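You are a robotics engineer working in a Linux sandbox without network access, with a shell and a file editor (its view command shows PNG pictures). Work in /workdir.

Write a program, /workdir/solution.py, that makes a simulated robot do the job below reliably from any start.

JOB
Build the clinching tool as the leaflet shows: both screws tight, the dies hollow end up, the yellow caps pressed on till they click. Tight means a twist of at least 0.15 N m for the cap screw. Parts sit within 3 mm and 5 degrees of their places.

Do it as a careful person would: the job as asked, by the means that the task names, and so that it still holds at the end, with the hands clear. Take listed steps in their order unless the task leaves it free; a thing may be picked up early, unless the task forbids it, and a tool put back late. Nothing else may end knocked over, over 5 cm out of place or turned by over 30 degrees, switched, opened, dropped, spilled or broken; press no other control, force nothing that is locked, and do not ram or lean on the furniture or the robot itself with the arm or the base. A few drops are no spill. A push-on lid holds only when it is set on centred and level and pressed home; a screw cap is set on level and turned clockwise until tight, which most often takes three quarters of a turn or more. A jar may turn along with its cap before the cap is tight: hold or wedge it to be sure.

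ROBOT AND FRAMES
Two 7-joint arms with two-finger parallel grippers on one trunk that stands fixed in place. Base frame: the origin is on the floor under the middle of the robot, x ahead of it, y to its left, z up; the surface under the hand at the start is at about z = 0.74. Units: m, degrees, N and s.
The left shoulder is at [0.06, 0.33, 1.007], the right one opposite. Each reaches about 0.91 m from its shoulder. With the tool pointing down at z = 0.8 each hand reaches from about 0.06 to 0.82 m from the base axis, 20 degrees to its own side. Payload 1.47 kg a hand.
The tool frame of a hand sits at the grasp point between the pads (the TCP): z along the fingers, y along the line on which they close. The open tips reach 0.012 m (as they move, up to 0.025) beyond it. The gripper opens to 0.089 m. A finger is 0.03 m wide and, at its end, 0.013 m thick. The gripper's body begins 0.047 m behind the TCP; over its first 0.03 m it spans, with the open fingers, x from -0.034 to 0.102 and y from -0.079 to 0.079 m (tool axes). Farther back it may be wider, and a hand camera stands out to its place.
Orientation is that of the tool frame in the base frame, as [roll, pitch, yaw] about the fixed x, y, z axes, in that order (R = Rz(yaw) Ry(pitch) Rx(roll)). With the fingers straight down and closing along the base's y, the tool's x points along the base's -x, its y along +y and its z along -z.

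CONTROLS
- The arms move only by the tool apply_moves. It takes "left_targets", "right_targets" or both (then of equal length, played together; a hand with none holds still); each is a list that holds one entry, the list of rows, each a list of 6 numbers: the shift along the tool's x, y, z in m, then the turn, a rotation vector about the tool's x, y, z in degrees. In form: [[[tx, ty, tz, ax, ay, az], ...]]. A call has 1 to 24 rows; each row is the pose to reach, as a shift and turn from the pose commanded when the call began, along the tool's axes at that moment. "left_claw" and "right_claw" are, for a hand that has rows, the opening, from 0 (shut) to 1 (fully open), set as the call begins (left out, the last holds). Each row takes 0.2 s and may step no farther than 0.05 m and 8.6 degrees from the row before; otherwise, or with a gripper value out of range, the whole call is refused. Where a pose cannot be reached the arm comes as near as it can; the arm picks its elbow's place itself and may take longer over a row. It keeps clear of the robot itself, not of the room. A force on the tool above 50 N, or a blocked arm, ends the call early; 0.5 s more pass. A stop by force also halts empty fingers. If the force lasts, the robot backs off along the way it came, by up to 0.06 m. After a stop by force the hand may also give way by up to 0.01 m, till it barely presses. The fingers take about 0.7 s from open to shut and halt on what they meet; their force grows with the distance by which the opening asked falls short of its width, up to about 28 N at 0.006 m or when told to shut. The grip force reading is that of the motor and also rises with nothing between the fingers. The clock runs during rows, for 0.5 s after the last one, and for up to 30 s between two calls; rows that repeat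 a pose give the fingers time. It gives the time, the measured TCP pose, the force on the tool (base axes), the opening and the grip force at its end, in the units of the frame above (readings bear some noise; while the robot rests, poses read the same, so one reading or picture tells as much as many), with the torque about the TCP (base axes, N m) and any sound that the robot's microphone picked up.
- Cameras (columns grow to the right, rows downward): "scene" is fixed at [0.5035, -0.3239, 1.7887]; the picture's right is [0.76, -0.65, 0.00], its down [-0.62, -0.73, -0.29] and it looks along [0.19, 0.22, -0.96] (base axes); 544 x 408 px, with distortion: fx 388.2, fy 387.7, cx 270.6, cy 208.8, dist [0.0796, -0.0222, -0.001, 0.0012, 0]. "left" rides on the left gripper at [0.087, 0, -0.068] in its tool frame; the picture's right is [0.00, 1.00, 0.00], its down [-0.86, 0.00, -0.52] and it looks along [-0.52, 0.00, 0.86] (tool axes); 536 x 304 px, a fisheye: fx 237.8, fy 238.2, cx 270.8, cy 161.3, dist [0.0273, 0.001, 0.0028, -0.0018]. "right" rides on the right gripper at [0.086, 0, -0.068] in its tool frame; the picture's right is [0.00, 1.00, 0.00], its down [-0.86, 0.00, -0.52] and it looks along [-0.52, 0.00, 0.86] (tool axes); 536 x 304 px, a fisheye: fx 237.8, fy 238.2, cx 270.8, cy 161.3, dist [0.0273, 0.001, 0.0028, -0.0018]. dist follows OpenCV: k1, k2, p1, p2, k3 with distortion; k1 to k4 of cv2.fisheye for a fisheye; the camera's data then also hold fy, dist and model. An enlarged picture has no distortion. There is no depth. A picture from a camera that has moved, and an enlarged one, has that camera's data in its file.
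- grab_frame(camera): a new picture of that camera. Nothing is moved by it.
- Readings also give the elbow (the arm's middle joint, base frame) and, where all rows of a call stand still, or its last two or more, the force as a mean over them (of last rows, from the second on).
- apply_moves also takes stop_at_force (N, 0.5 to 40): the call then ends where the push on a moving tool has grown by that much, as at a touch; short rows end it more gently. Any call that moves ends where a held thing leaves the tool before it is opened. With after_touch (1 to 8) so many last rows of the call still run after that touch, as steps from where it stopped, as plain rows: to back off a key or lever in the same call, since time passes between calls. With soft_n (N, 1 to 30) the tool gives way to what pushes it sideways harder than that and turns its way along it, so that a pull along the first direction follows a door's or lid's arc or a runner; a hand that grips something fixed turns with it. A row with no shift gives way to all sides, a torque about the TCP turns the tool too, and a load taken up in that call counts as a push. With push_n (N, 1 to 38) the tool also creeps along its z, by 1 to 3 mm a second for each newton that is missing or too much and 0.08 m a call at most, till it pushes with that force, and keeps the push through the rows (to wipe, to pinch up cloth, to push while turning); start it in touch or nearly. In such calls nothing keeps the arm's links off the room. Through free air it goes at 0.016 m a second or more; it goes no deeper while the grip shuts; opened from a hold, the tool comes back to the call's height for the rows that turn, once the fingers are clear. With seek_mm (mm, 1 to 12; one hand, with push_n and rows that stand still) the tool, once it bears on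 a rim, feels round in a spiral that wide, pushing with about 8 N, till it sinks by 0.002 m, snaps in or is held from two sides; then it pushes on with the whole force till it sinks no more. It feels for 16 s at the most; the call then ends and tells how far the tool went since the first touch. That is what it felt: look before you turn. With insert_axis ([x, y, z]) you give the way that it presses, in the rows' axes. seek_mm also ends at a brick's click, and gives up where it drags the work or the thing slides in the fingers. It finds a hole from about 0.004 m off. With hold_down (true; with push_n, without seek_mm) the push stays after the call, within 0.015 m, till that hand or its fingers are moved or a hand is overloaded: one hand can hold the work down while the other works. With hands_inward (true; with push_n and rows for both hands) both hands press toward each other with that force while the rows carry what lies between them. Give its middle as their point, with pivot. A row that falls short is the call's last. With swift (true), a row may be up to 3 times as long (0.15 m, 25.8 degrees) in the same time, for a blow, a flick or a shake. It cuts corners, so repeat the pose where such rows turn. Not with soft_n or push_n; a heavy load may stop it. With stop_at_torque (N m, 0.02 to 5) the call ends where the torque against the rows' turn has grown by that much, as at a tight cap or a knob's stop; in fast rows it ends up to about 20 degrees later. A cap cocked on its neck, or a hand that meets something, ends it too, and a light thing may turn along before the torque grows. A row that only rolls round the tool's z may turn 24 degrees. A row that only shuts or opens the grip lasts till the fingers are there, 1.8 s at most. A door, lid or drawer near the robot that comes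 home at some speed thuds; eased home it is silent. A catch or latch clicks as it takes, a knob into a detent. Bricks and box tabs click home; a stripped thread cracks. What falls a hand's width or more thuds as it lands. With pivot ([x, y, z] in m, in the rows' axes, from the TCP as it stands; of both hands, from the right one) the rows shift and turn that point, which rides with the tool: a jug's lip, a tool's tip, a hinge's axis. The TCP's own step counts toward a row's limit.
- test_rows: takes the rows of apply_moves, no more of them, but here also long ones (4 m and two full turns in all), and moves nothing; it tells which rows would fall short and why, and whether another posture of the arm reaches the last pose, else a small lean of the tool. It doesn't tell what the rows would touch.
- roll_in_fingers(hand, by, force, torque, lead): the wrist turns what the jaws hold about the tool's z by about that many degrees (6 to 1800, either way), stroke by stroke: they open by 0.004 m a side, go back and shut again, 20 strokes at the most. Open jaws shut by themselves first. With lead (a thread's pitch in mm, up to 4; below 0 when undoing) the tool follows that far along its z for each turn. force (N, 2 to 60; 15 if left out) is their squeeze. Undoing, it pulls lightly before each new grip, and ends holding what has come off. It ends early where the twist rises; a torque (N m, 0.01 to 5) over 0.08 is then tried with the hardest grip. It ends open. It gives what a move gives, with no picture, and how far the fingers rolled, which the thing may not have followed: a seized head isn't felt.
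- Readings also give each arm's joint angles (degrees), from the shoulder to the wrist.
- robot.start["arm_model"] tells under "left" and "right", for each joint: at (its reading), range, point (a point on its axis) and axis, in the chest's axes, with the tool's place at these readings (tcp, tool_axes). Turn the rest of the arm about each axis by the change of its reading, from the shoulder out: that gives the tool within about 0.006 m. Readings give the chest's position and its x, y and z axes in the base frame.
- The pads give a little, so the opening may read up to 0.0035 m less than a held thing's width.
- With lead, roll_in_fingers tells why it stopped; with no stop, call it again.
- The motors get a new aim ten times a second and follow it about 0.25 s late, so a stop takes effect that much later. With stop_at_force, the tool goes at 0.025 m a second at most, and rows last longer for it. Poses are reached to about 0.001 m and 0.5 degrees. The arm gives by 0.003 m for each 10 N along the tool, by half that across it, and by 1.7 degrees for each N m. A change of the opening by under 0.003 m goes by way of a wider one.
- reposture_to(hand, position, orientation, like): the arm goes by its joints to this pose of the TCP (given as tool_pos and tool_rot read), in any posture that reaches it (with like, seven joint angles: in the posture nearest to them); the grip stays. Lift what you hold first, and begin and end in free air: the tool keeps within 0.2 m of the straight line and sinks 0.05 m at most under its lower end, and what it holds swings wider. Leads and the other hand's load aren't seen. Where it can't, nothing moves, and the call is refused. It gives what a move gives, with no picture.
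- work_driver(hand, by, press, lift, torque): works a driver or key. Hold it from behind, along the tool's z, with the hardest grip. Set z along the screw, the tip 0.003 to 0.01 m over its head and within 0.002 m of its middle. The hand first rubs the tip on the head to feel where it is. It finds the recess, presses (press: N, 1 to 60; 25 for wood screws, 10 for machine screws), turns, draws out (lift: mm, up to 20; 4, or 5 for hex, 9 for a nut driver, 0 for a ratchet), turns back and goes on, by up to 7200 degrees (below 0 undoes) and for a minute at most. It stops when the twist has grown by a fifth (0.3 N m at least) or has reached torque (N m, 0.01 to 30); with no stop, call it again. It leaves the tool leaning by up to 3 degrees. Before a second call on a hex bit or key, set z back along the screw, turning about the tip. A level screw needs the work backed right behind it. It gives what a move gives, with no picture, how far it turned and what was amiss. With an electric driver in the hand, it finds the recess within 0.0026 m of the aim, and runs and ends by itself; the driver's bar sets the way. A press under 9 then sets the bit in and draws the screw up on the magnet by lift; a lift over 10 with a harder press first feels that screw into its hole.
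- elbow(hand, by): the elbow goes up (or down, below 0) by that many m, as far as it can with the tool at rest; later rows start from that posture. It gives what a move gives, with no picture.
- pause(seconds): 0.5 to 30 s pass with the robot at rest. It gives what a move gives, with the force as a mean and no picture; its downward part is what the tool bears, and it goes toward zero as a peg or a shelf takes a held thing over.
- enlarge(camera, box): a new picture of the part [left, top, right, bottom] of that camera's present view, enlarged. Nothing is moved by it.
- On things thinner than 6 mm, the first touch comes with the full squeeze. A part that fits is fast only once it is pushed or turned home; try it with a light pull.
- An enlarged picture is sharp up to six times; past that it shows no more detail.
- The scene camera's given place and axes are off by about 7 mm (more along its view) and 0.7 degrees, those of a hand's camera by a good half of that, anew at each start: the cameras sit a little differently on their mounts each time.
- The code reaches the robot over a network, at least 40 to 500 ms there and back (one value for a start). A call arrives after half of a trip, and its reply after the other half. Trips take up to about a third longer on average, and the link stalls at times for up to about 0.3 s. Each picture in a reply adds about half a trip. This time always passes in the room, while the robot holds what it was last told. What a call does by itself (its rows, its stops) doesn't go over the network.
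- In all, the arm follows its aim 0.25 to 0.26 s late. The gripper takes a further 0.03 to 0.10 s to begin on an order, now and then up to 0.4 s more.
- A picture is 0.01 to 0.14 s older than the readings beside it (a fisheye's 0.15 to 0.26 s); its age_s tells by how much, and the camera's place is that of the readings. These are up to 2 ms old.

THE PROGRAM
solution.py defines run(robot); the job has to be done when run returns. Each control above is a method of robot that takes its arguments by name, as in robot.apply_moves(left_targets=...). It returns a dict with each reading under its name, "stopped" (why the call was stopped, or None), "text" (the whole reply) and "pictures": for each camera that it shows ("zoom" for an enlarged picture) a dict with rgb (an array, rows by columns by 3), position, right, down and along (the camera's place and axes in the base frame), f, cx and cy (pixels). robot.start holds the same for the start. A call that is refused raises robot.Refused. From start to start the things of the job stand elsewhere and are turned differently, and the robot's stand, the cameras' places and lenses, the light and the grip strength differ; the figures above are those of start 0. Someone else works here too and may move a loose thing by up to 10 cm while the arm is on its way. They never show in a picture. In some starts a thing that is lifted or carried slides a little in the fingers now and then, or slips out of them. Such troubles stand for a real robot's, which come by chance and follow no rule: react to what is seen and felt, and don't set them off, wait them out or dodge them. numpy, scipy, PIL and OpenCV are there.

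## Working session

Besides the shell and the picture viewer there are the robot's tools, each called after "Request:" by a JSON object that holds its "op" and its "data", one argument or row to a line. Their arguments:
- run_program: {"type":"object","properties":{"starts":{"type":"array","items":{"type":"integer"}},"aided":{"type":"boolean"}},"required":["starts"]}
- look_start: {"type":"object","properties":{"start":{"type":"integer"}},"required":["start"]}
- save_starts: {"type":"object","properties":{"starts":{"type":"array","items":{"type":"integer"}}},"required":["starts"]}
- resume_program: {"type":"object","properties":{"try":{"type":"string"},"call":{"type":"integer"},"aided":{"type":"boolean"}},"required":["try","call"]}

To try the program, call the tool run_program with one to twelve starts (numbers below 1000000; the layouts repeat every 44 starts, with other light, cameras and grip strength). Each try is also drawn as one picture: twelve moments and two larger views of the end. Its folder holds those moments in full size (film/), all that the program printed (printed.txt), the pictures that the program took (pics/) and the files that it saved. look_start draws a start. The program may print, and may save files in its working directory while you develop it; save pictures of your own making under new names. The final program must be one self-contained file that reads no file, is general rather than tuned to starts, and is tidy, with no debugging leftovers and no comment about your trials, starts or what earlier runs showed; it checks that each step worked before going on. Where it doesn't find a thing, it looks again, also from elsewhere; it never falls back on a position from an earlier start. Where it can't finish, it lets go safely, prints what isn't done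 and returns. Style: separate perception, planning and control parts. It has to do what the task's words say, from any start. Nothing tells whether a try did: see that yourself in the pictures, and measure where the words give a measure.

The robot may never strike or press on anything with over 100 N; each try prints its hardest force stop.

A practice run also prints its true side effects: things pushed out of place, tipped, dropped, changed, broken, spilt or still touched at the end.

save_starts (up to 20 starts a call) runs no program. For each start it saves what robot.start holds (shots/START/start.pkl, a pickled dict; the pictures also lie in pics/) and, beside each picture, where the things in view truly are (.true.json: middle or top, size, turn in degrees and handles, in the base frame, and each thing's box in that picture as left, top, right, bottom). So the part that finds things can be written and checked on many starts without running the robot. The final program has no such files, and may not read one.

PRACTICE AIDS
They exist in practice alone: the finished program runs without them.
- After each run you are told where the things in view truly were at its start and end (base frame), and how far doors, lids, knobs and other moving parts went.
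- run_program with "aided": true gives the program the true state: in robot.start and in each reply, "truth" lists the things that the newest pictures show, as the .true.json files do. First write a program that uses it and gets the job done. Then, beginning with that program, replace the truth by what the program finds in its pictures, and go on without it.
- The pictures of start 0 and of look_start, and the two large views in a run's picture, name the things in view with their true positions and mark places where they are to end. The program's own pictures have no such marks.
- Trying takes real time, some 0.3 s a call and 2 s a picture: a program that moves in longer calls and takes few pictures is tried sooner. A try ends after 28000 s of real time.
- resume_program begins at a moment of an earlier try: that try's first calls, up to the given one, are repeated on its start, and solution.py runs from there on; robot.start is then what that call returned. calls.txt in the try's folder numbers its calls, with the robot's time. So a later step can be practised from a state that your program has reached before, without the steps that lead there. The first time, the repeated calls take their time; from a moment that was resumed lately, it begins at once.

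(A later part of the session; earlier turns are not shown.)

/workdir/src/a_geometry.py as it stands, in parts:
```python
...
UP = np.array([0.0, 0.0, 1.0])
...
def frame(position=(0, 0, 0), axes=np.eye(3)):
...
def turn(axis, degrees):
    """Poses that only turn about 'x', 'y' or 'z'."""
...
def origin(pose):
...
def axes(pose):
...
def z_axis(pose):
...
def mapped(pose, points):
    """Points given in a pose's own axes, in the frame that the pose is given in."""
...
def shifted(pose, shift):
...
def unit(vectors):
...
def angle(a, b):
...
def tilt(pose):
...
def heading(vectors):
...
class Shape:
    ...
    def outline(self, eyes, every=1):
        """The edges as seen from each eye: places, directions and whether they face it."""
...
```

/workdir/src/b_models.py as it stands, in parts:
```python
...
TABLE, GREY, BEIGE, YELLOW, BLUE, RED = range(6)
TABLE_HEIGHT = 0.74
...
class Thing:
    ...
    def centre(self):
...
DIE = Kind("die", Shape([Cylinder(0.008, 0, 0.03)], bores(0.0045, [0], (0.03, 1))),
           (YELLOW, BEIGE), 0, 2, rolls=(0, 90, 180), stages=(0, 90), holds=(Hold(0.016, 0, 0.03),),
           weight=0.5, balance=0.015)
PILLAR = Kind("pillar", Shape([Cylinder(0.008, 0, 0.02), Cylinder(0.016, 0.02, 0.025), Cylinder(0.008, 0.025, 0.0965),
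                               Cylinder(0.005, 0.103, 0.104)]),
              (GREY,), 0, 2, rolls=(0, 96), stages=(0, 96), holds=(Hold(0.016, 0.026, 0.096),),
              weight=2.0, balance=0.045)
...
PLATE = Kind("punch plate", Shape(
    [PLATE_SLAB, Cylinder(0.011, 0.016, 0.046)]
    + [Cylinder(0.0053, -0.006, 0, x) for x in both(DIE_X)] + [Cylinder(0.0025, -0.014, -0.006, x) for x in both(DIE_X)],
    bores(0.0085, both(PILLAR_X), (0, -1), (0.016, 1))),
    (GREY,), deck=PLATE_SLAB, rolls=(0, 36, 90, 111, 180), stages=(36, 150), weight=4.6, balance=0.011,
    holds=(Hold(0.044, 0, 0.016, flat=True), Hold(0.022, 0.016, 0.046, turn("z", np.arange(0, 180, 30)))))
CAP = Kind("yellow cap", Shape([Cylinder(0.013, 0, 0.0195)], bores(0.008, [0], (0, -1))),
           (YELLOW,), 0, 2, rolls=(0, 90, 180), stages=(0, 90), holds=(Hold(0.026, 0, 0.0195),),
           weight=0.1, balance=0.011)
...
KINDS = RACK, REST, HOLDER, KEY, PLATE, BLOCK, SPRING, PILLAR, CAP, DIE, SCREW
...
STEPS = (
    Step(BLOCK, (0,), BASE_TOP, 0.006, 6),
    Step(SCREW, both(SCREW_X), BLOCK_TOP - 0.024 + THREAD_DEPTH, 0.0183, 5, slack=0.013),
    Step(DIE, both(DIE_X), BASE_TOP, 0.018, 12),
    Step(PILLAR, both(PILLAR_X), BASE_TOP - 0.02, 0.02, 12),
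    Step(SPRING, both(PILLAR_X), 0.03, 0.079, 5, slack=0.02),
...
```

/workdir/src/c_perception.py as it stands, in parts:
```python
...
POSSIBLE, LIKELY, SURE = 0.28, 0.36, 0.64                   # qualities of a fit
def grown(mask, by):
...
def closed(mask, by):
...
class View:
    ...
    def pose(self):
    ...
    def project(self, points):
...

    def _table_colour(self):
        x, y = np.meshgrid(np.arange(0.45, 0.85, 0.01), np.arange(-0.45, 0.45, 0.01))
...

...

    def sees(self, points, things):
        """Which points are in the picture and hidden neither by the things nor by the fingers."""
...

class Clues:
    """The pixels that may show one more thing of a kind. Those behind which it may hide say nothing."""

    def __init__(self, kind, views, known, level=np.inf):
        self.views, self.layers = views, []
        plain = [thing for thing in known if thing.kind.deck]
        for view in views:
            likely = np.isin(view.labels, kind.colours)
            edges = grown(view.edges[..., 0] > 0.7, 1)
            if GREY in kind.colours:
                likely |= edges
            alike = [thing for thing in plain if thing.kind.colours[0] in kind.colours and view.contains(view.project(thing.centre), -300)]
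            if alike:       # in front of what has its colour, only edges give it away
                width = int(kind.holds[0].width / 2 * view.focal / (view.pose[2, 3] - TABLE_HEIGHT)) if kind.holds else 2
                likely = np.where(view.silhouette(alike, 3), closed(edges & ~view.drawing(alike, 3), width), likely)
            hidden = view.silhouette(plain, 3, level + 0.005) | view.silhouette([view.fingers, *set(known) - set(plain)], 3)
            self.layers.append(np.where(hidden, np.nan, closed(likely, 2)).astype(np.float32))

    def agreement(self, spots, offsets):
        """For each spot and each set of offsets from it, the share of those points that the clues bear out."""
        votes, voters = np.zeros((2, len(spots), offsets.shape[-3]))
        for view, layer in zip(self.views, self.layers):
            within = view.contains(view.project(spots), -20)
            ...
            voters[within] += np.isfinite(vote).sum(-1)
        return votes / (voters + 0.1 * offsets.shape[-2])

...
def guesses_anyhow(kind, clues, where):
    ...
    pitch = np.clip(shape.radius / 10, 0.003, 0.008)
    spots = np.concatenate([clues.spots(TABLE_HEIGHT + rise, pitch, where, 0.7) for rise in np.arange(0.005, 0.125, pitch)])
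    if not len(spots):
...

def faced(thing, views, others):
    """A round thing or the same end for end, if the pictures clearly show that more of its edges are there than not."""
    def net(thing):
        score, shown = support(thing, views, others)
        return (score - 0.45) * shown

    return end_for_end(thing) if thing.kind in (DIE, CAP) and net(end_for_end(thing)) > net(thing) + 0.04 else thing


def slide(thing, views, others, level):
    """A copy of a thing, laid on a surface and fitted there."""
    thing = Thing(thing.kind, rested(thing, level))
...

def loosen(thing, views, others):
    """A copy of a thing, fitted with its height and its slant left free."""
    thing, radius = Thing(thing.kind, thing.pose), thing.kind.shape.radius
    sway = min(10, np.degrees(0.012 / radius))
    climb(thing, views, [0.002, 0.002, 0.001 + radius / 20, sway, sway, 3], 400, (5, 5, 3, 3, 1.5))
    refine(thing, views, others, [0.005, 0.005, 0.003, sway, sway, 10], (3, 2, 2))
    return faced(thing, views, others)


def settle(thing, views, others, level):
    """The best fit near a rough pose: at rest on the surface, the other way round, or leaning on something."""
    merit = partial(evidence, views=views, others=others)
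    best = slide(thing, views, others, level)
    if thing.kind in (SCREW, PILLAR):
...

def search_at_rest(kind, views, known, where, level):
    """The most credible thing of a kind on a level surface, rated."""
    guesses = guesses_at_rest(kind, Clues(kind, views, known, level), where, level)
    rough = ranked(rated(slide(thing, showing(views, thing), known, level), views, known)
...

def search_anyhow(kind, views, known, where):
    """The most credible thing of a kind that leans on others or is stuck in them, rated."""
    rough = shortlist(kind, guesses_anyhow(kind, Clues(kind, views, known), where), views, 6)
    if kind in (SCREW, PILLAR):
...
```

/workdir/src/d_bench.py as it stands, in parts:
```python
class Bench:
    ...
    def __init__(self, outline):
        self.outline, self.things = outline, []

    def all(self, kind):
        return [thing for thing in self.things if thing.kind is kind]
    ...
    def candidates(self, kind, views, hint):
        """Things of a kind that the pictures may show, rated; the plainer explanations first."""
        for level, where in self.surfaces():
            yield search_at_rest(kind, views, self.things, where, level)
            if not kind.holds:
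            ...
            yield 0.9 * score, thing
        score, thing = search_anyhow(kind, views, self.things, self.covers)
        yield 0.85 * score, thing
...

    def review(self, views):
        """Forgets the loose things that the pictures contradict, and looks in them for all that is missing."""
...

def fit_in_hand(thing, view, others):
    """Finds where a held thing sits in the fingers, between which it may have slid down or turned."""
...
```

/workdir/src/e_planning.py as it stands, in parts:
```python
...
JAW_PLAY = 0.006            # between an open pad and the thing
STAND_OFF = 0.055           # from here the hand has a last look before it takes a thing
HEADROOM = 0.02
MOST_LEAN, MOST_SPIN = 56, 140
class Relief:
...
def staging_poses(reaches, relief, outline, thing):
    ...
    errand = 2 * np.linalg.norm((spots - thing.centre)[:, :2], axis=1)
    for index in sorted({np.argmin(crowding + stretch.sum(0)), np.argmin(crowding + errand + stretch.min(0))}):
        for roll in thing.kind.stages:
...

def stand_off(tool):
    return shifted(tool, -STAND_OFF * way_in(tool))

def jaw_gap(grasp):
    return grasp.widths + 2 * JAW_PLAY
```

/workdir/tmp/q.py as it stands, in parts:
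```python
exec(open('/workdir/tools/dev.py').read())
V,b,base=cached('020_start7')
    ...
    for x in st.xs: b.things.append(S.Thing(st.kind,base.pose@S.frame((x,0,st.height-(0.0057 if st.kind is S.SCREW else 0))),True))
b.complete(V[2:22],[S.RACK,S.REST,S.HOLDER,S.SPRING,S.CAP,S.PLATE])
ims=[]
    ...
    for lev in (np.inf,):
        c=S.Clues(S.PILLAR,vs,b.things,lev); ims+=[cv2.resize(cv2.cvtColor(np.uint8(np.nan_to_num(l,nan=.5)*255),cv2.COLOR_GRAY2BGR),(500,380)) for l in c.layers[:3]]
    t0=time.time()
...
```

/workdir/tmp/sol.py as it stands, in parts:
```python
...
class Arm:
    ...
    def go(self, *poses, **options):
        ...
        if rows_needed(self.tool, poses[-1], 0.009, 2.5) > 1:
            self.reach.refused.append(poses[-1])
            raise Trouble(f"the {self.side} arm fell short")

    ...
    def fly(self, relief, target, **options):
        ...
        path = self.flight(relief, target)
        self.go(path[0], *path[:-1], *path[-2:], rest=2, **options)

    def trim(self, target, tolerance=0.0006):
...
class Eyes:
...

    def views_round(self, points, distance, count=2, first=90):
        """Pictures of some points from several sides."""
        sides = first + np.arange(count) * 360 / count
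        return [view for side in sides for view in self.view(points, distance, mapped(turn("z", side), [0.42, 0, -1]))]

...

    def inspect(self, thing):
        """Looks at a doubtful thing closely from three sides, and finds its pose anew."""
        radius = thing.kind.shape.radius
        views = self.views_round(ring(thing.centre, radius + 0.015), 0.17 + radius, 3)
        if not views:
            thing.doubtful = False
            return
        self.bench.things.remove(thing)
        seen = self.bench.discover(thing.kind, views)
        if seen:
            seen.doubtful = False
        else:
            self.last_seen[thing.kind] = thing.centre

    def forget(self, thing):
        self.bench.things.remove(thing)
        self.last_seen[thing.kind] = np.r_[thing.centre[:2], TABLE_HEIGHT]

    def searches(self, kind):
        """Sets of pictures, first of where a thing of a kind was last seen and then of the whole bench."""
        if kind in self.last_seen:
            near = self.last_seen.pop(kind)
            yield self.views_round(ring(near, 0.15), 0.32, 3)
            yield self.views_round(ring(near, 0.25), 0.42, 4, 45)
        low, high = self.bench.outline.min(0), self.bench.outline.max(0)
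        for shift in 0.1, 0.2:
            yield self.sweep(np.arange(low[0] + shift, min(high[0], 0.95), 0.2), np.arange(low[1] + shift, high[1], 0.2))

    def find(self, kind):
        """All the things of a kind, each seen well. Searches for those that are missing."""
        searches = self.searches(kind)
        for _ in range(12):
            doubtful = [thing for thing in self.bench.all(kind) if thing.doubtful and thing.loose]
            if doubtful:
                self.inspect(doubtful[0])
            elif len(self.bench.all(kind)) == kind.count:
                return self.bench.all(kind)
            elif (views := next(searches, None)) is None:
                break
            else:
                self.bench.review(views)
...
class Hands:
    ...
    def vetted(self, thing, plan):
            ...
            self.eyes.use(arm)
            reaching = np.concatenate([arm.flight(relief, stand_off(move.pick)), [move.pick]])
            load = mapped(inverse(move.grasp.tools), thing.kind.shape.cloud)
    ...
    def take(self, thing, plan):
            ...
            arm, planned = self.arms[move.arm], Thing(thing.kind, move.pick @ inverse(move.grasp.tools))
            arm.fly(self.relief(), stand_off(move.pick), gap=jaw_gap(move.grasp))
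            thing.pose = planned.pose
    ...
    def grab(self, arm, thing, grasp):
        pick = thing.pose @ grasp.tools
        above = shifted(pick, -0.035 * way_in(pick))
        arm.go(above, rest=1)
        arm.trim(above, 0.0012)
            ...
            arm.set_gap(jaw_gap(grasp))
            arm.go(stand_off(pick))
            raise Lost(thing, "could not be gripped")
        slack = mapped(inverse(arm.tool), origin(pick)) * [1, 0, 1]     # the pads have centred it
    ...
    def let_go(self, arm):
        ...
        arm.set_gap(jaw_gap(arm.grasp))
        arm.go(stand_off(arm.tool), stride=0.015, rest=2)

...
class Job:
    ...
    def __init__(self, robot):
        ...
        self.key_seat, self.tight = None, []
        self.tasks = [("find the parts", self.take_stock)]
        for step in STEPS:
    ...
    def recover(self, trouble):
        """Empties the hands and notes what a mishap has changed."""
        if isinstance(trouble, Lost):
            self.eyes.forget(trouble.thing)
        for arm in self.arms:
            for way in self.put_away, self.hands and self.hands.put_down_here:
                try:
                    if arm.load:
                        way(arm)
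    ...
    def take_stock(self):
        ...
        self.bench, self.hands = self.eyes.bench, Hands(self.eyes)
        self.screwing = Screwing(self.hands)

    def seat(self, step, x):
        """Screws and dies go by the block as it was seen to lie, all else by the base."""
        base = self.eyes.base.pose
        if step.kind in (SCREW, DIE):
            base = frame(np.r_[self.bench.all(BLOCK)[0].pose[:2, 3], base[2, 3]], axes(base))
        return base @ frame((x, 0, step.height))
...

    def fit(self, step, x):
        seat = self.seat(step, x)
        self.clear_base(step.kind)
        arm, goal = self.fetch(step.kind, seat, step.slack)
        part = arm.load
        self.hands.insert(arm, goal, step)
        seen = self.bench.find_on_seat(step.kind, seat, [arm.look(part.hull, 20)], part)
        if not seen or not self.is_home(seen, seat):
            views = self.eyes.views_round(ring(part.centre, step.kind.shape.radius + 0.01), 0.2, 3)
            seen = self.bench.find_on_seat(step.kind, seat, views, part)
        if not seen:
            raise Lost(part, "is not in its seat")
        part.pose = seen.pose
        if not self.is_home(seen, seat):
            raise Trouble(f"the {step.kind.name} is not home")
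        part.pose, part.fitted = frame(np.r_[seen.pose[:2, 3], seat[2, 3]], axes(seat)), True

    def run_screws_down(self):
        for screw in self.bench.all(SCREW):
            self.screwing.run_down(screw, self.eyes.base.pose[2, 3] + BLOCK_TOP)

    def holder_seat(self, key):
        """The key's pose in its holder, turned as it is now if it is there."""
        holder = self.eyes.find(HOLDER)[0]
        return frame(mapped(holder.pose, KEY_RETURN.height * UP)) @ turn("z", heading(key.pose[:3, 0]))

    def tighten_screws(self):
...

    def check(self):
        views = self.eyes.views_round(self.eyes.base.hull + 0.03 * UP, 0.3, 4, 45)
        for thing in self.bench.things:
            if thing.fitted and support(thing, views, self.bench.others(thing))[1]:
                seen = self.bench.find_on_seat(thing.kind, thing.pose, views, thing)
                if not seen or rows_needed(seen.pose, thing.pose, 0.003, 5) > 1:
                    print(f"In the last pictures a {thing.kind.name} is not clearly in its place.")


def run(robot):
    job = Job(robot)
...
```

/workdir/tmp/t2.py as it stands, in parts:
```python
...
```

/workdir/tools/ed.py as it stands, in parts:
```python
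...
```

View /workdir/tmp/a.png

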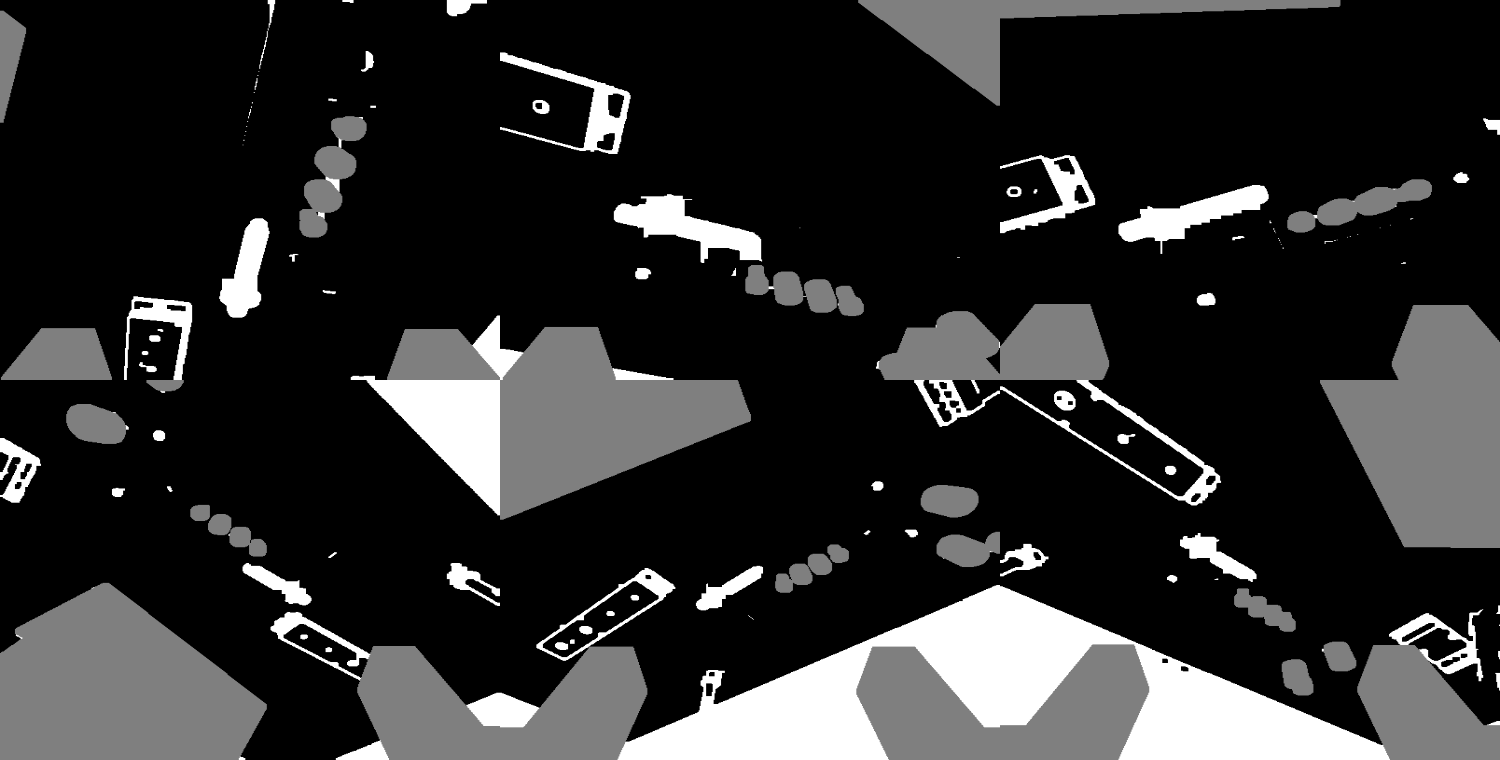

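```bash
cd /workdir; cat > tmp/e.py <<'E'
import sys; sys.path.insert(0,'/workdir/tools')
from ed import Ed
c=Ed('c_')
c.cut('class Clues:','    def agreement(','''class Clues:
    """The pixels that may show one more thing of a kind, on a level or at any height.
    Those behind which it may hide, and those beyond the bench, say nothing."""

    def __init__(self, kind, views, known, outline, level=np.inf):
        self.views, self.layers = views, []
        self.doubt = 0.1 if level < np.inf else 0.6         # counts like so many pictures against
        for view in views:
            plain = [thing for thing in known if thing.kind.deck and view.contains(view.project(thing.centre), -400)]
            alike = view.silhouette([thing for thing in plain if thing.kind.colours[0] in kind.colours], 3)
            hidden = view.silhouette(plain, 3, level + 0.005) | view.silhouette([view.fingers, *set(known) - set(plain)], 3)
            likely = np.isin(view.labels, kind.colours) & ~alike
            strange = grown(view.edges[..., 0] > 0.7, 1) & ~view.drawing(plain, 3)
            if GREY in kind.colours:
                likely |= strange
            if kind.holds:      # in front of what has its colour, only edges give it away
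                width = int(kind.holds[0].width / 2 * view.focal / (view.pose[2, 3] - TABLE_HEIGHT))
                likely |= alike & closed(strange, width)
                hidden |= view.beyond(outline)
            self.layers.append(np.where(hidden, np.nan, closed(likely, 2)).astype(np.float32))

''')
c.rep("(voters + 0.1 * offsets.shape[-2])","(voters + self.doubt * offsets.shape[-2])")
c.rep("clues.spots(TABLE_HEIGHT + rise, pitch, where, 0.7)","clues.spots(TABLE_HEIGHT + rise, pitch, where, 0.63)")
c.rep('''    def sees(self, points, things):''','''    def beyond(self, outline):
        """The pixels that look past the bench."""
        pixels = np.indices(self.size[::-1] // 4)[::-1].reshape(2, -1).T * 4
        coarse = inside(outline, self.on_plane(pixels, TABLE_HEIGHT)).reshape(self.size[::-1] // 4) < 0.005
        return cv2.resize(np.uint8(coarse), self.size.tolist()) > 0

    def sees(self, points, things):''')
c.rep('''def search_at_rest(kind, views, known, where, level):
    """The most credible thing of a kind on a level surface, rated."""
    guesses = guesses_at_rest(kind, Clues(kind, views, known, level), where, level)''','''def search_at_rest(kind, views, known, outline, where, level):
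    """The most credible thing of a kind on a level surface, rated."""
    views = [view for view in views if where(view.footprint(level)).any()]
    if not views:
        return 0.0, None
    guesses = guesses_at_rest(kind, Clues(kind, views, known, outline, level), where, level)''')
c.rep('''    def _table_colour(self):''','''    def footprint(self, height):
        """What a coarse grid of pixels shows of a level."""
        return self.on_plane(np.indices((40, 30)).reshape(2, -1).T * self.size / [39, 29], height)

    def _table_colour(self):''')
c.rep("def search_anyhow(kind, views, known, where):","def search_anyhow(kind, views, known, outline, where):")
c.rep("Clues(kind, views, known), where)","Clues(kind, views, known, outline), where)")
d=Ed('d_')
d.rep("search_at_rest(kind, views, self.things, where, level)","search_at_rest(kind, views, self.things, self.outline, where, level)")
d.rep("search_anyhow(kind, views, self.things, self.covers)","search_anyhow(kind, views, self.things, self.outline, self.covers)")
E
python3 tmp/e.py; sed -i 's/S.Clues(S.PILLAR,vs,b.things,lev)/S.Clues(S.PILLAR,vs,b.things,b.outline,lev)/; s/S.CAP,S.PLATE\])/S.CAP,S.PLATE]); b.things.append(S.Thing(S.PILLAR,S.frame((.342,.392,.74))))/' tmp/q.py; time python3 tmp/q.py
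```

```text
0.18 (array([0.4914, 0.2139, 0.753 ]), 96) 2.6s
0.61 (array([0.5033, 0.2039, 0.7725]), 90) 2.6s
0.00 None 0.1s
0.00 None 0.1s
0.00 None 0.0s
0.00 None 0.0s
0.52 (array([0.5036, 0.2039, 0.7725]), 90) 2.8s
0.34 (array([0.8456, 0.7398, 0.753 ]), 96) 2.4s
0.38 (array([0.502 , 0.1774, 0.7773]), 64) 3.2s
0.00 None 0.1s
0.07 (array([0.5461, 0.479 , 0.7783]), 90) 1.3s
0.07 (array([ 0.5414, -0.1756,  0.7567]), 96) 0.9s
0.10 (array([ 0.4447, -0.2695,  0.795 ]), 0) 0.4s
0.23 (array([0.5107, 0.203 , 0.7768]), 50) 3.0s
real	0m55.743s
user	0m55.176s
sys	0m4.372s
```

```bash
cd /workdir; cat > tmp/q.py <<'E'
exec(open('/workdir/tools/dev.py').read())
import os
V,b,base=cached('020_start7')
K={k.name:k for k in (*S.KINDS,S.BASE,S.LEAFLET)}
if not os.path.exists('tmp/b7.pkl'):
    for st in S.STEPS[:3]:
        for x in st.xs: b.things.append(S.Thing(st.kind,base.pose@S.frame((x,0,st.height-(0.0057 if st.kind is S.SCREW else 0))),True))
    b.complete(V[2:22],[S.RACK,S.REST,S.HOLDER,S.KEY,S.SPRING,S.CAP,S.PLATE]); b.things.append(S.Thing(S.PILLAR,S.frame((.342,.392,.74))))
    b.discover(S.PILLAR,[v for v in V if 331<v.call<341])
    pickle.dump([(t.kind.name,t.pose) for t in b.things],open('tmp/b7.pkl','wb'))
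b.things=[S.Thing(K[n],p) for n,p in pickle.load(open('tmp/b7.pkl','rb'))]
true=b.things.pop(); vs=[v for v in V if 341<v.call<354]
print(len(vs),S.rated(true,vs,b.things)[0],[S.rough_scores(S.PILLAR,true.pose[None],vs,k) for k in(5,3,1.5)])
c=S.Clues(S.PILLAR,vs,b.things,b.outline)
P=next(S.guesses_anyhow(S.PILLAR,c,b.covers))
ce=S.mapped(P,S.PILLAR.shape.centre); d=np.linalg.norm(ce-true.centre,axis=1); a=S.angle(S.z_axis(P),S.z_axis(true.pose)); a=np.minimum(a,180-a)
print((d<0.03).sum(),np.sort(d+a/1000)[:10])
for k in (5,3,1.5):
    r=S.rough_scores(S.PILLAR,P,vs,k); i=np.argsort(-r)[:5]; print(k,r[i],d[i],a[i])
for t in S.shortlist(S.PILLAR,[P],vs,6): print(t.centre,S.tilt(t.pose),S.rated(S.loosen(t,vs,b.things),vs,b.things)[0])
sheet([crop(v,true,b.things,300) for v in vs],4)
E
time python3 tmp/q.py
```

```text
4 0.5923181772232056 [array([0.1457]), array([0.2465]), array([0.2883])]
6000 [0.0011 0.0015 0.0015 0.0016 0.0016 0.0017 0.0017 0.0017 0.0019 0.0019]
5 [0.1789 0.1777 0.1754 0.1749 0.1742] [0.0036 0.0025 0.0014 0.0012 0.0019] [3.3873 3.0782 3.5155 3.5101 7.6751]
3 [0.2658 0.2599 0.2595 0.2595 0.2584] [0.0018 0.0018 0.0005 0.0023 0.002 ] [3.5079 2.6563 1.0444 1.486  3.2046]
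1.5 [0.2969 0.295  0.2912 0.2911 0.2893] [0.0025 0.0026 0.0032 0.0022 0.0029] [2.2267 0.5378 1.3876 0.6474 0.3383]
[0.5037 0.2021 0.7723] 86.81780548550977 0.27618277072906494
real	0m43.146s
user	0m43.234s
sys	0m3.343s
```

View /workdir/tmp/a.png

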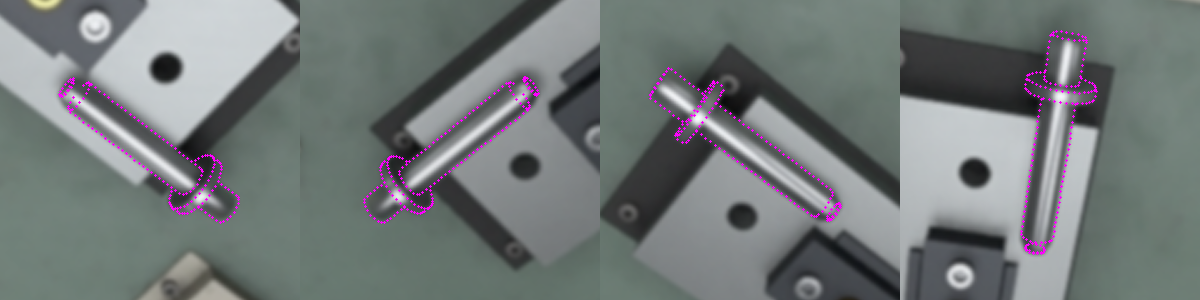

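```bash
cd /workdir; cat > tmp/e.py <<'E'
import sys; sys.path.insert(0,'/workdir/tools')
from ed import Ed
c=Ed('c_')
c.cut('def loosen(','def settle(','''def loosen(thing, views, others):
    """A copy of a thing, fitted with its height and its slant left free."""
    radius, results = thing.kind.shape.radius, []
    sway = min(10, np.degrees(0.012 / radius))
    for reach, blurs in (0.4, (1.5, 1.5, 1.5)), (1, (5, 5, 3, 3, 1.5)):
        free = Thing(thing.kind, thing.pose)
        climb(free, views, reach * np.array([0.002, 0.002, 0.001 + radius / 20, sway, sway, 3]), 300, blurs)
        refine(free, views, others, [0.005, 0.005, 0.003, sway, sway, 10], (3, 2, 2))
        results.append((evidence(free, views, others), free))
    return faced(ranked(results)[0][1], views, others)


''')
E
python3 tmp/e.py; time python3 tmp/q.py
```

```text
4 0.5923181772232056 [array([0.1457]), array([0.2465]), array([0.2883])]
6000 [0.0011 0.0015 0.0015 0.0016 0.0016 0.0017 0.0017 0.0017 0.0019 0.0019]
5 [0.1789 0.1777 0.1754 0.1749 0.1742] [0.0036 0.0025 0.0014 0.0012 0.0019] [3.3873 3.0782 3.5155 3.5101 7.6751]
3 [0.2658 0.2599 0.2595 0.2595 0.2584] [0.0018 0.0018 0.0005 0.0023 0.002 ] [3.5079 2.6563 1.0444 1.486  3.2046]
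1.5 [0.2969 0.295  0.2912 0.2911 0.2893] [0.0025 0.0026 0.0032 0.0022 0.0029] [2.2267 0.5378 1.3876 0.6474 0.3383]
[0.5037 0.2021 0.7723] 86.81780548550977 0.5919138789176941
real	0m10.807s
user	0m9.339s
sys	0m2.185s
```

```bash
cd /workdir; cat > tmp/e.py <<'E'
import sys; sys.path.insert(0,'/workdir/tools')
from ed import Ed
c=Ed('c_')
c.cut('def faced(','def slide(','''def faced(thing, views, others):
    """A die or a cap, or the same end for end if the pictures of its ends show the hollow in the other one."""
    def net(thing):
        score, shown = support(thing, views, others)
        return (score - 0.45) * shown

    views = [view for view in views if abs(z_axis(thing.pose) @ unit(origin(view.pose) - thing.centre)) > 0.55]
    return end_for_end(thing) if thing.kind in (DIE, CAP) and net(end_for_end(thing)) > net(thing) + 0.04 else thing


''')
d=Ed('d_')
d.rep('''        self.outline, self.things = outline, []
''','''        self.outline, self.things = outline, []
        self.vacancy = None         # the seat that is being filled, as the thing that belongs there
''')
d.rep('''        for level, where in self.surfaces():
            yield search_at_rest(''','''        if self.vacancy and self.vacancy.kind is kind and (seen := self.find_on_seat(kind, self.vacancy.pose, views)):
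            yield quality(seen, views, self.things) - 0.15, seen
        for level, where in self.surfaces():
            yield search_at_rest(''')
d.cut('    def review(','def fit_in_hand(','''    def question(self, views):
        """Marks the loose things that the pictures contradict."""
        for thing in self.things:
            score, shown = support(thing, views, self.others(thing))
            thing.doubtful |= thing.loose and shown > 0.5 and score < LIKELY


''')
e=Ed('e_')
e.rep('''STAND_OFF = 0.055           # from here the hand has a last look before it takes a thing
''','')
e.cut('def stand_off(','def jaw_gap(','''def stand_off(tool, grasp, relief, headroom=0.025):
    """The pose over a grasp at which the open pads are above the thing and all that is near them."""
    rise = max(relief.lift(mapped(tool, probes(grasp.widths)[0]), 0.014), 0.03) + headroom
    return shifted(tool, -rise * way_in(tool))


''')
e.rep("np.argmin(crowding + errand + stretch.min(0))})","*np.argmin(crowding + errand + stretch, 1)})")
f=Ed('f_')
f.rep('''        self.go(path[0], *path[:-1], *path[-2:], rest=2, **options)
''','''        self.go(path[0], path[0], *path[:-1], path[-2], *path[-2:], rest=2, **options)
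        if not self.load and np.linalg.norm(self.force) > 5:
            raise Trouble(f"the {self.side} hand met something")
''')
f.rep('''            self.reach.refused.append(poses[-1])
            raise Trouble(f"the {self.side} arm fell short")''','''            if np.linalg.norm(self.force) < 8:
                self.reach.refused.append(poses[-1])
            raise Trouble(f"the {self.side} arm fell short")''')
g=Ed('g_')
g.rep('''    def views_round(self, points, distance, count=2, first=90):
        """Pictures of some points from several sides."""
        sides = first + np.arange(count) * 360 / count
        return [view for side in sides for view in self.view(points, distance, mapped(turn("z", side), [0.42, 0, -1]))]''','''    def views_round(self, points, distance, count, first=90, slant=0.42):
        """Pictures of some points from several sides."""
        sides = first + np.arange(count) * 360 / count
        return [view for side in sides for view in self.view(points, distance, mapped(turn("z", side), [slant, 0, -1]))]''')
g.cut('    def inspect(',None,'''    def inspect(self, thing):
        """Looks at a doubtful thing closely from three sides, and finds its pose anew."""
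        radius = thing.kind.shape.radius
        views = self.views_round(ring(thing.centre, radius + 0.015), 0.17 + radius, 3)
        thing.doubtful = False
        if not views:
            return
        self.forget(thing)
        seen = self.bench.discover(thing.kind, views, thing)
        if seen:
            seen.doubtful = False
            if seen.kind in (DIE, CAP) and abs(tilt(seen.pose) - 90) < 40:
                ends = self.views_round(ring(seen.centre, radius + 0.015), 0.17, 2, heading(z_axis(seen.pose)), 1.1)
                seen.pose = faced(seen, ends, self.bench.others(seen)).pose

    def forget(self, thing):
        self.bench.things.remove(thing)
        self.last_seen[thing.kind] = np.r_[thing.centre[:2], TABLE_HEIGHT + 0.02]

    def searches(self, kind):
        """Sets of pictures: round where a thing of a kind was last seen, of the whole bench, and into the tool."""
        if kind in self.last_seen:
            yield self.views_round(ring(self.last_seen[kind], 0.14), 0.3, 4)
            yield self.views_round(ring(self.last_seen[kind], 0.25), 0.42, 4, 45)
        low, high = self.bench.outline.min(0), self.bench.outline.max(0)
        for shift in 0.1, 0.2:
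            yield self.sweep(np.arange(low[0] + shift, min(high[0], 0.95), 0.2), np.arange(low[1] + shift, high[1], 0.2))
            yield self.views_round(self.base.hull, 0.24, 5, 360 * shift, 4 * shift)

    def find(self, kind):
        """All the things of a kind, each seen well. Searches for those that are missing."""
        searches = self.searches(kind)
        for _ in range(24):
            doubtful = [thing for thing in self.bench.things if thing.doubtful and thing.loose]
            if doubtful:
                self.inspect(doubtful[0])
            elif len(self.bench.all(kind)) == kind.count:
                return self.bench.all(kind)
            elif (views := next(searches, None)) is None:
                break
            else:
                self.bench.question(views)
                self.bench.complete(views, [other for other in KINDS if other.holds or other is kind])
        raise Missing(f"a {kind.name} could not be found")
''')
h=Ed('h_')
h.rep("arm.flight(relief, stand_off(move.pick))","arm.flight(relief, stand_off(move.pick, move.grasp, self.relief()))")
h.rep('''            arm.fly(self.relief(), stand_off(move.pick), gap=jaw_gap(move.grasp))''','''            arm.fly(relief := self.relief(), stand_off(move.pick, move.grasp, relief), gap=jaw_gap(move.grasp))''')
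h.rep('''        pick = thing.pose @ grasp.tools
        above = shifted(pick, -0.035 * way_in(pick))
''','''        pick, relief = thing.pose @ grasp.tools, self.relief()
        above = stand_off(pick, grasp, relief, 0.006)
''')
h.rep("            arm.go(stand_off(pick))\n","            arm.go(stand_off(pick, grasp, relief), stride=0.015)\n")
h.rep("arm.go(stand_off(arm.tool), stride=0.015, rest=2)","arm.go(stand_off(arm.tool, arm.grasp, self.relief()), stride=0.015, rest=2)")
j=Ed('j_')
j.rep('''        if isinstance(trouble, Lost):
            self.eyes.forget(trouble.thing)
        for arm in self.arms:''','''        if isinstance(trouble, Lost):
            self.eyes.forget(trouble.thing)
        elif self.bench and self.eyes.active:
            for thing in self.bench.things:
                thing.doubtful |= thing.loose and np.linalg.norm(thing.centre - origin(self.eyes.active.tool)) < 0.12
        for arm in self.arms:''')
j.cut('    def fit(self','    def run_screws_down','''    def fit(self, step, x):
        kind, seat = step.kind, self.seat(step, x)
        self.bench.vacancy = Thing(kind, seat)
        fallen_in = [thing for thing in self.eyes.find(kind) if thing.loose and self.is_home(thing, seat)]
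        part = fallen_in[0] if fallen_in else self.put_in(step, seat)
        part.pose, part.fitted = frame(np.r_[part.pose[:2, 3], seat[2, 3]], axes(seat)), True
        self.bench.vacancy = None

    def put_in(self, step, seat):
        """Puts a part in a seat and sees that it is home."""
        self.clear_base(step.kind)
        arm, goal = self.fetch(step.kind, seat, step.slack)
        part = arm.load
        self.hands.insert(arm, goal, step)
        seen = self.bench.find_on_seat(step.kind, seat, [arm.look(part.hull, 20)], part)
        if not seen or not self.is_home(seen, seat):
            views = self.eyes.views_round(ring(part.centre, step.kind.shape.radius + 0.01), 0.2, 3)
            seen = self.bench.find_on_seat(step.kind, seat, views, part)
        if not seen:
            raise Lost(part, "is not in its seat")
        part.pose = seen.pose
        if not self.is_home(seen, seat):
            raise Trouble(f"the {step.kind.name} is not home")
        return part

''')
j.rep('''        self.screwing = Screwing(self.hands)
''','''        self.screwing = Screwing(self.hands)

    def find_parts(self):
        for kind in KINDS:
            if kind.holds:
                self.eyes.find(kind)
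''')
j.rep('''[("find the parts", self.take_stock)]''','''[("look over the bench", self.take_stock), ("find all the parts", self.find_parts)]''')
j.cut('    def check(self','def run(','''    def check(self):
        """A last look at the parts that close the tool. They hold all the others in."""
        views = self.eyes.views_round(self.eyes.base.hull + 0.06 * UP, 0.27, 3)
        for thing in self.bench.all(PLATE) + self.bench.all(CAP):
            seen = self.bench.find_on_seat(thing.kind, thing.pose, views, thing)
            if not seen or rows_needed(seen.pose, thing.pose, 0.003, 5) > 1:
                raise Trouble(f"a {thing.kind.name} is not clearly in its place")


''')
E
python3 tmp/e.py; cat > tmp/q.py <<'E'
exec(open('/workdir/tools/dev.py').read())
# quality of fits on EMPTY seats
for run in ('020_start6','020_start10','020_start15'):
    V,b,base=cached(run)
    tr=[l.split() for l in open(f'runs/{run}/trace.txt') if 'find_on_seat' in l]
    out=[]
    vs=[v for v in V[2:22] if v.contains(v.project(base.centre))][:4]
    for st in S.STEPS:
        for x in st.xs:
            seat=base.pose@S.frame((x,0,st.height))
            seen=b.find_on_seat(st.kind,seat,vs)
            out.append('%s %s'%(st.kind.name[-6:],'-' if seen is None else '%.2f'%S.quality(seen,vs,b.things)))
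            b.things.append(S.Thing(st.kind,seat,True))
            def present(v,k=st.kind,seat=seat):
                return any(NAMES.get(t['name'])==k.name and np.linalg.norm(np.array(t['centre'])-S.mapped(seat,k.shape.centre))<0.008 for t in v.truth)
            vs=[v for v in V if v.truth and present(v)][:1] or vs
    print(run,out)
E
time python3 tmp/q.py
```

```text
020_start6 [' block 0.39', ' screw -', ' screw -', 'die -', 'die -', 'pillar -', 'pillar -', 'spring -', 'spring -', ' plate -', 'ow cap -', 'ow cap -']
020_start10 [' block 0.38', ' screw -', ' screw -', 'die -', 'die -', 'pillar -', 'pillar -', 'spring -', 'spring -', ' plate -', 'ow cap -', 'ow cap -']
020_start15 [' block 0.42', ' screw -', ' screw -', 'die -', 'die -', 'pillar -', 'pillar -', 'spring -', 'spring -', ' plate -', 'ow cap -', 'ow cap -']
real	0m40.687s
user	0m30.441s
sys	0m10.891s
```

```bash
cd /workdir; export OMP_NUM_THREADS=1 OPENBLAS_NUM_THREADS=1; (python3 tmp/t2.py 016_start1 015_start9 015_start17 > tmp/o1.txt 2>&1 &) ; sleep 3; python3 tmp/t2.py 016_start13 015_start12 016_start0 > tmp/o2.txt 2>&1; sleep 20; cat tmp/o1.txt tmp/o2.txt
```

```text
016_start1 18 t [4.9, 3.2, 1.5, 1.9, 24.1, 9.5, 8.2, 9.9, 8.2, 6.0, 41.3] [('leaflet', 0.77), ('base', 0.92), ('rack', 0.83), ('rest', 0.87), ('key holder', 0.83)]
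    key q0.74 2.9 T2/1 | plate q0.85 0.5 T11/12 | block q0.87 0.4 T0/0 | sprin q0.88 0.9 T0/0 | sprin q0.85 0.1 T0/0 | pilla q0.77 0.5 T0/0 | pilla q0.74 0.3 T0/0 | cap q0.86 0.3 T0/0 | cap q0.87 0.6 T0/0 | die q0.96 0.5 T0/0 | die q0.86 0.4 T0/0 | screw q0.72 0.8 T0/0 | screw q0.62 8.9!! T13/33
Traceback (most recent call last):
  File "/workdir/tmp/t2.py", line 3, in <module>
    s=int(run.split('start')[1]); V,b,base=cached(run); vs=V[2:22]
                                           ~~~~~~^^^^^
  File "<string>", line 86, in cached
  File "<string>", line 60, in stock
  File "<string>", line 52, in views
  File "<string>", line 44, in load
FileNotFoundError: [Errno 2] No such file or directory: '/workdir/runs/015_start9/rec.pkl'
016_start13 18 t [5.5, 2.2, 1.6, 2.0, 18.8, 8.4, 8.5, 12.6, 8.7, 5.6, 68.2] [('leaflet', 0.81), ('base', 0.91), ('rack', 0.83), ('rest', 0.86), ('key holder', 0.81)]
    key q0.76 2.8 T2/1 | plate q0.87 0.3 T36/36 | block q0.89 0.3 T0/0 | sprin q0.92 0.7 T0/0 | sprin q0.85 0.4 T0/0 | pilla q0.78 0.5 T0/0 | pilla q0.79 0.8 T0/0 | cap q0.88 0.4 T0/0 | cap q0.84 0.4 T0/0 | die q0.87 0.2 T0/0 | die q0.85 0.5 T0/0 | screw q0.69 400.6!! T96/81 | screw q0.44 0.8 T83/82
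Traceback (most recent call last):
  File "/workdir/tmp/t2.py", line 3, in <module>
    s=int(run.split('start')[1]); V,b,base=cached(run); vs=V[2:22]
                                           ~~~~~~^^^^^
  File "<string>", line 86, in cached
  File "<string>", line 60, in stock
  File "<string>", line 52, in views
  File "<string>", line 44, in load
FileNotFoundError: [Errno 2] No such file or directory: '/workdir/runs/015_start12/rec.pkl'
```

```bash
cd /workdir; cat > tmp/q.py <<'E'
exec(open('/workdir/tools/dev.py').read())
import os
run=sys.argv[1]; s=int(run.split('start')[1])
V,b,base=cached(run); vs=V[2:22]
K={k.name:k for k in (*S.KINDS,S.BASE,S.LEAFLET)}
b.things=[S.Thing(K[n],p) for n,p in pickle.load(open(f'tmp/things_{run}.pkl','rb'))]
old=b.all(S.SCREW); b.things=b.others(*old); b.track(b.all(S.LEAFLET)[0],V[:2])
print([(t['centre'],t['tilt']) for t in truth(s) if t['name']=='cap screw'],[(t.centre,round(S.tilt(t.pose))) for t in old])
ims=[]
for k in range(2):
    t0=time.time(); best=(0,None)
    for q,t in b.candidates(S.SCREW,vs,None):
        print('%.2f'%q,t and (t.centre,round(S.tilt(t.pose))),'%.1fs'%(time.time()-t0)); t0=time.time()
        if q>best[0]: best=(q,t)
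    t=best[1]; near=[v for v in vs if v.contains(v.project(t.centre),5)]
    ims+=([crop(v,t,b.things,220,2.2) for v in near]+[np.zeros((220,220,3),np.uint8)]*6)[:6]
    b.things.append(t)
sheet(ims,6,f'tmp/a{s}.png')
E
export OMP_NUM_THREADS=1 OPENBLAS_NUM_THREADS=1; python3 tmp/q.py 016_start1 > tmp/o1.txt 2>&1 & sleep 2; python3 tmp/q.py 016_start13; wait; cat tmp/o1.txt; python3 -c "
import cv2,numpy as np
cv2.imwrite('/workdir/tmp/a.png',np.vstack([cv2.imread('/workdir/tmp/a%d.png'%s) for s in(13,1)]))"
```

```text
[([0.502, 0.103, 0.745], 81), ([0.344, 0.096, 0.745], 82)] [(array([0.3443, 0.0958, 0.7457]), 83), (array([0.501 , 0.1008, 0.7457]), 83)]
0.48 (array([0.3443, 0.0958, 0.7457]), 83) 13.3s
0.21 (array([ 0.4528, -0.0664,  0.7775]), 38) 2.3s
0.13 (array([0.4927, 0.3685, 0.7723]), 34) 7.0s
0.79 (array([ 0.5027, -0.2973,  0.7494]), 83) 3.9s
0.17 (array([ 0.3909, -0.3047,  0.7574]), 178) 5.5s
0.00 None 0.2s
0.36 (array([0.3455, 0.094 , 0.7464]), 95) 14.4s
0.48 (array([0.3443, 0.0958, 0.7457]), 83) 9.3s
0.21 (array([ 0.4528, -0.0664,  0.7775]), 38) 1.9s
0.13 (array([0.4927, 0.3685, 0.7723]), 34) 6.3s
0.74 (array([ 0.5027, -0.2976,  0.7494]), 83) 3.8s
0.17 (array([ 0.3909, -0.3047,  0.7574]), 178) 5.2s
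0.00 None 0.2s
0.34 (array([0.4903, 0.101 , 0.7487]), 72) 14.9s
[([0.6, 0.404, 0.755], 33), ([0.503, 0.362, 0.756], 0)] [(array([0.5023, 0.3623, 0.756 ]), 0), (array([0.5949, 0.4064, 0.7535]), 12)]
0.73 (array([0.5024, 0.3624, 0.756 ]), 0) 11.0s
0.00 None 0.6s
0.46 (array([0.5932, 0.4085, 0.774 ]), 180) 6.9s
0.32 (array([ 0.5892, -0.2488,  0.7488]), 93) 4.5s
0.18 (array([ 0.4367, -0.3033,  0.759 ]), 0) 4.9s
0.00 None 0.3s
0.63 (array([0.5021, 0.3625, 0.7561]), 2) 12.5s
0.58 (array([0.5915, 0.4063, 0.7539]), 13) 8.9s
0.00 None 0.5s
0.46 (array([0.5932, 0.4085, 0.774 ]), 180) 6.1s
0.32 (array([ 0.5892, -0.2488,  0.7488]), 93) 4.1s
0.18 (array([ 0.4367, -0.3033,  0.759 ]), 0) 4.1s
0.00 None 0.3s
0.47 (array([0.5994, 0.4039, 0.7551]), 31) 9.6s
```

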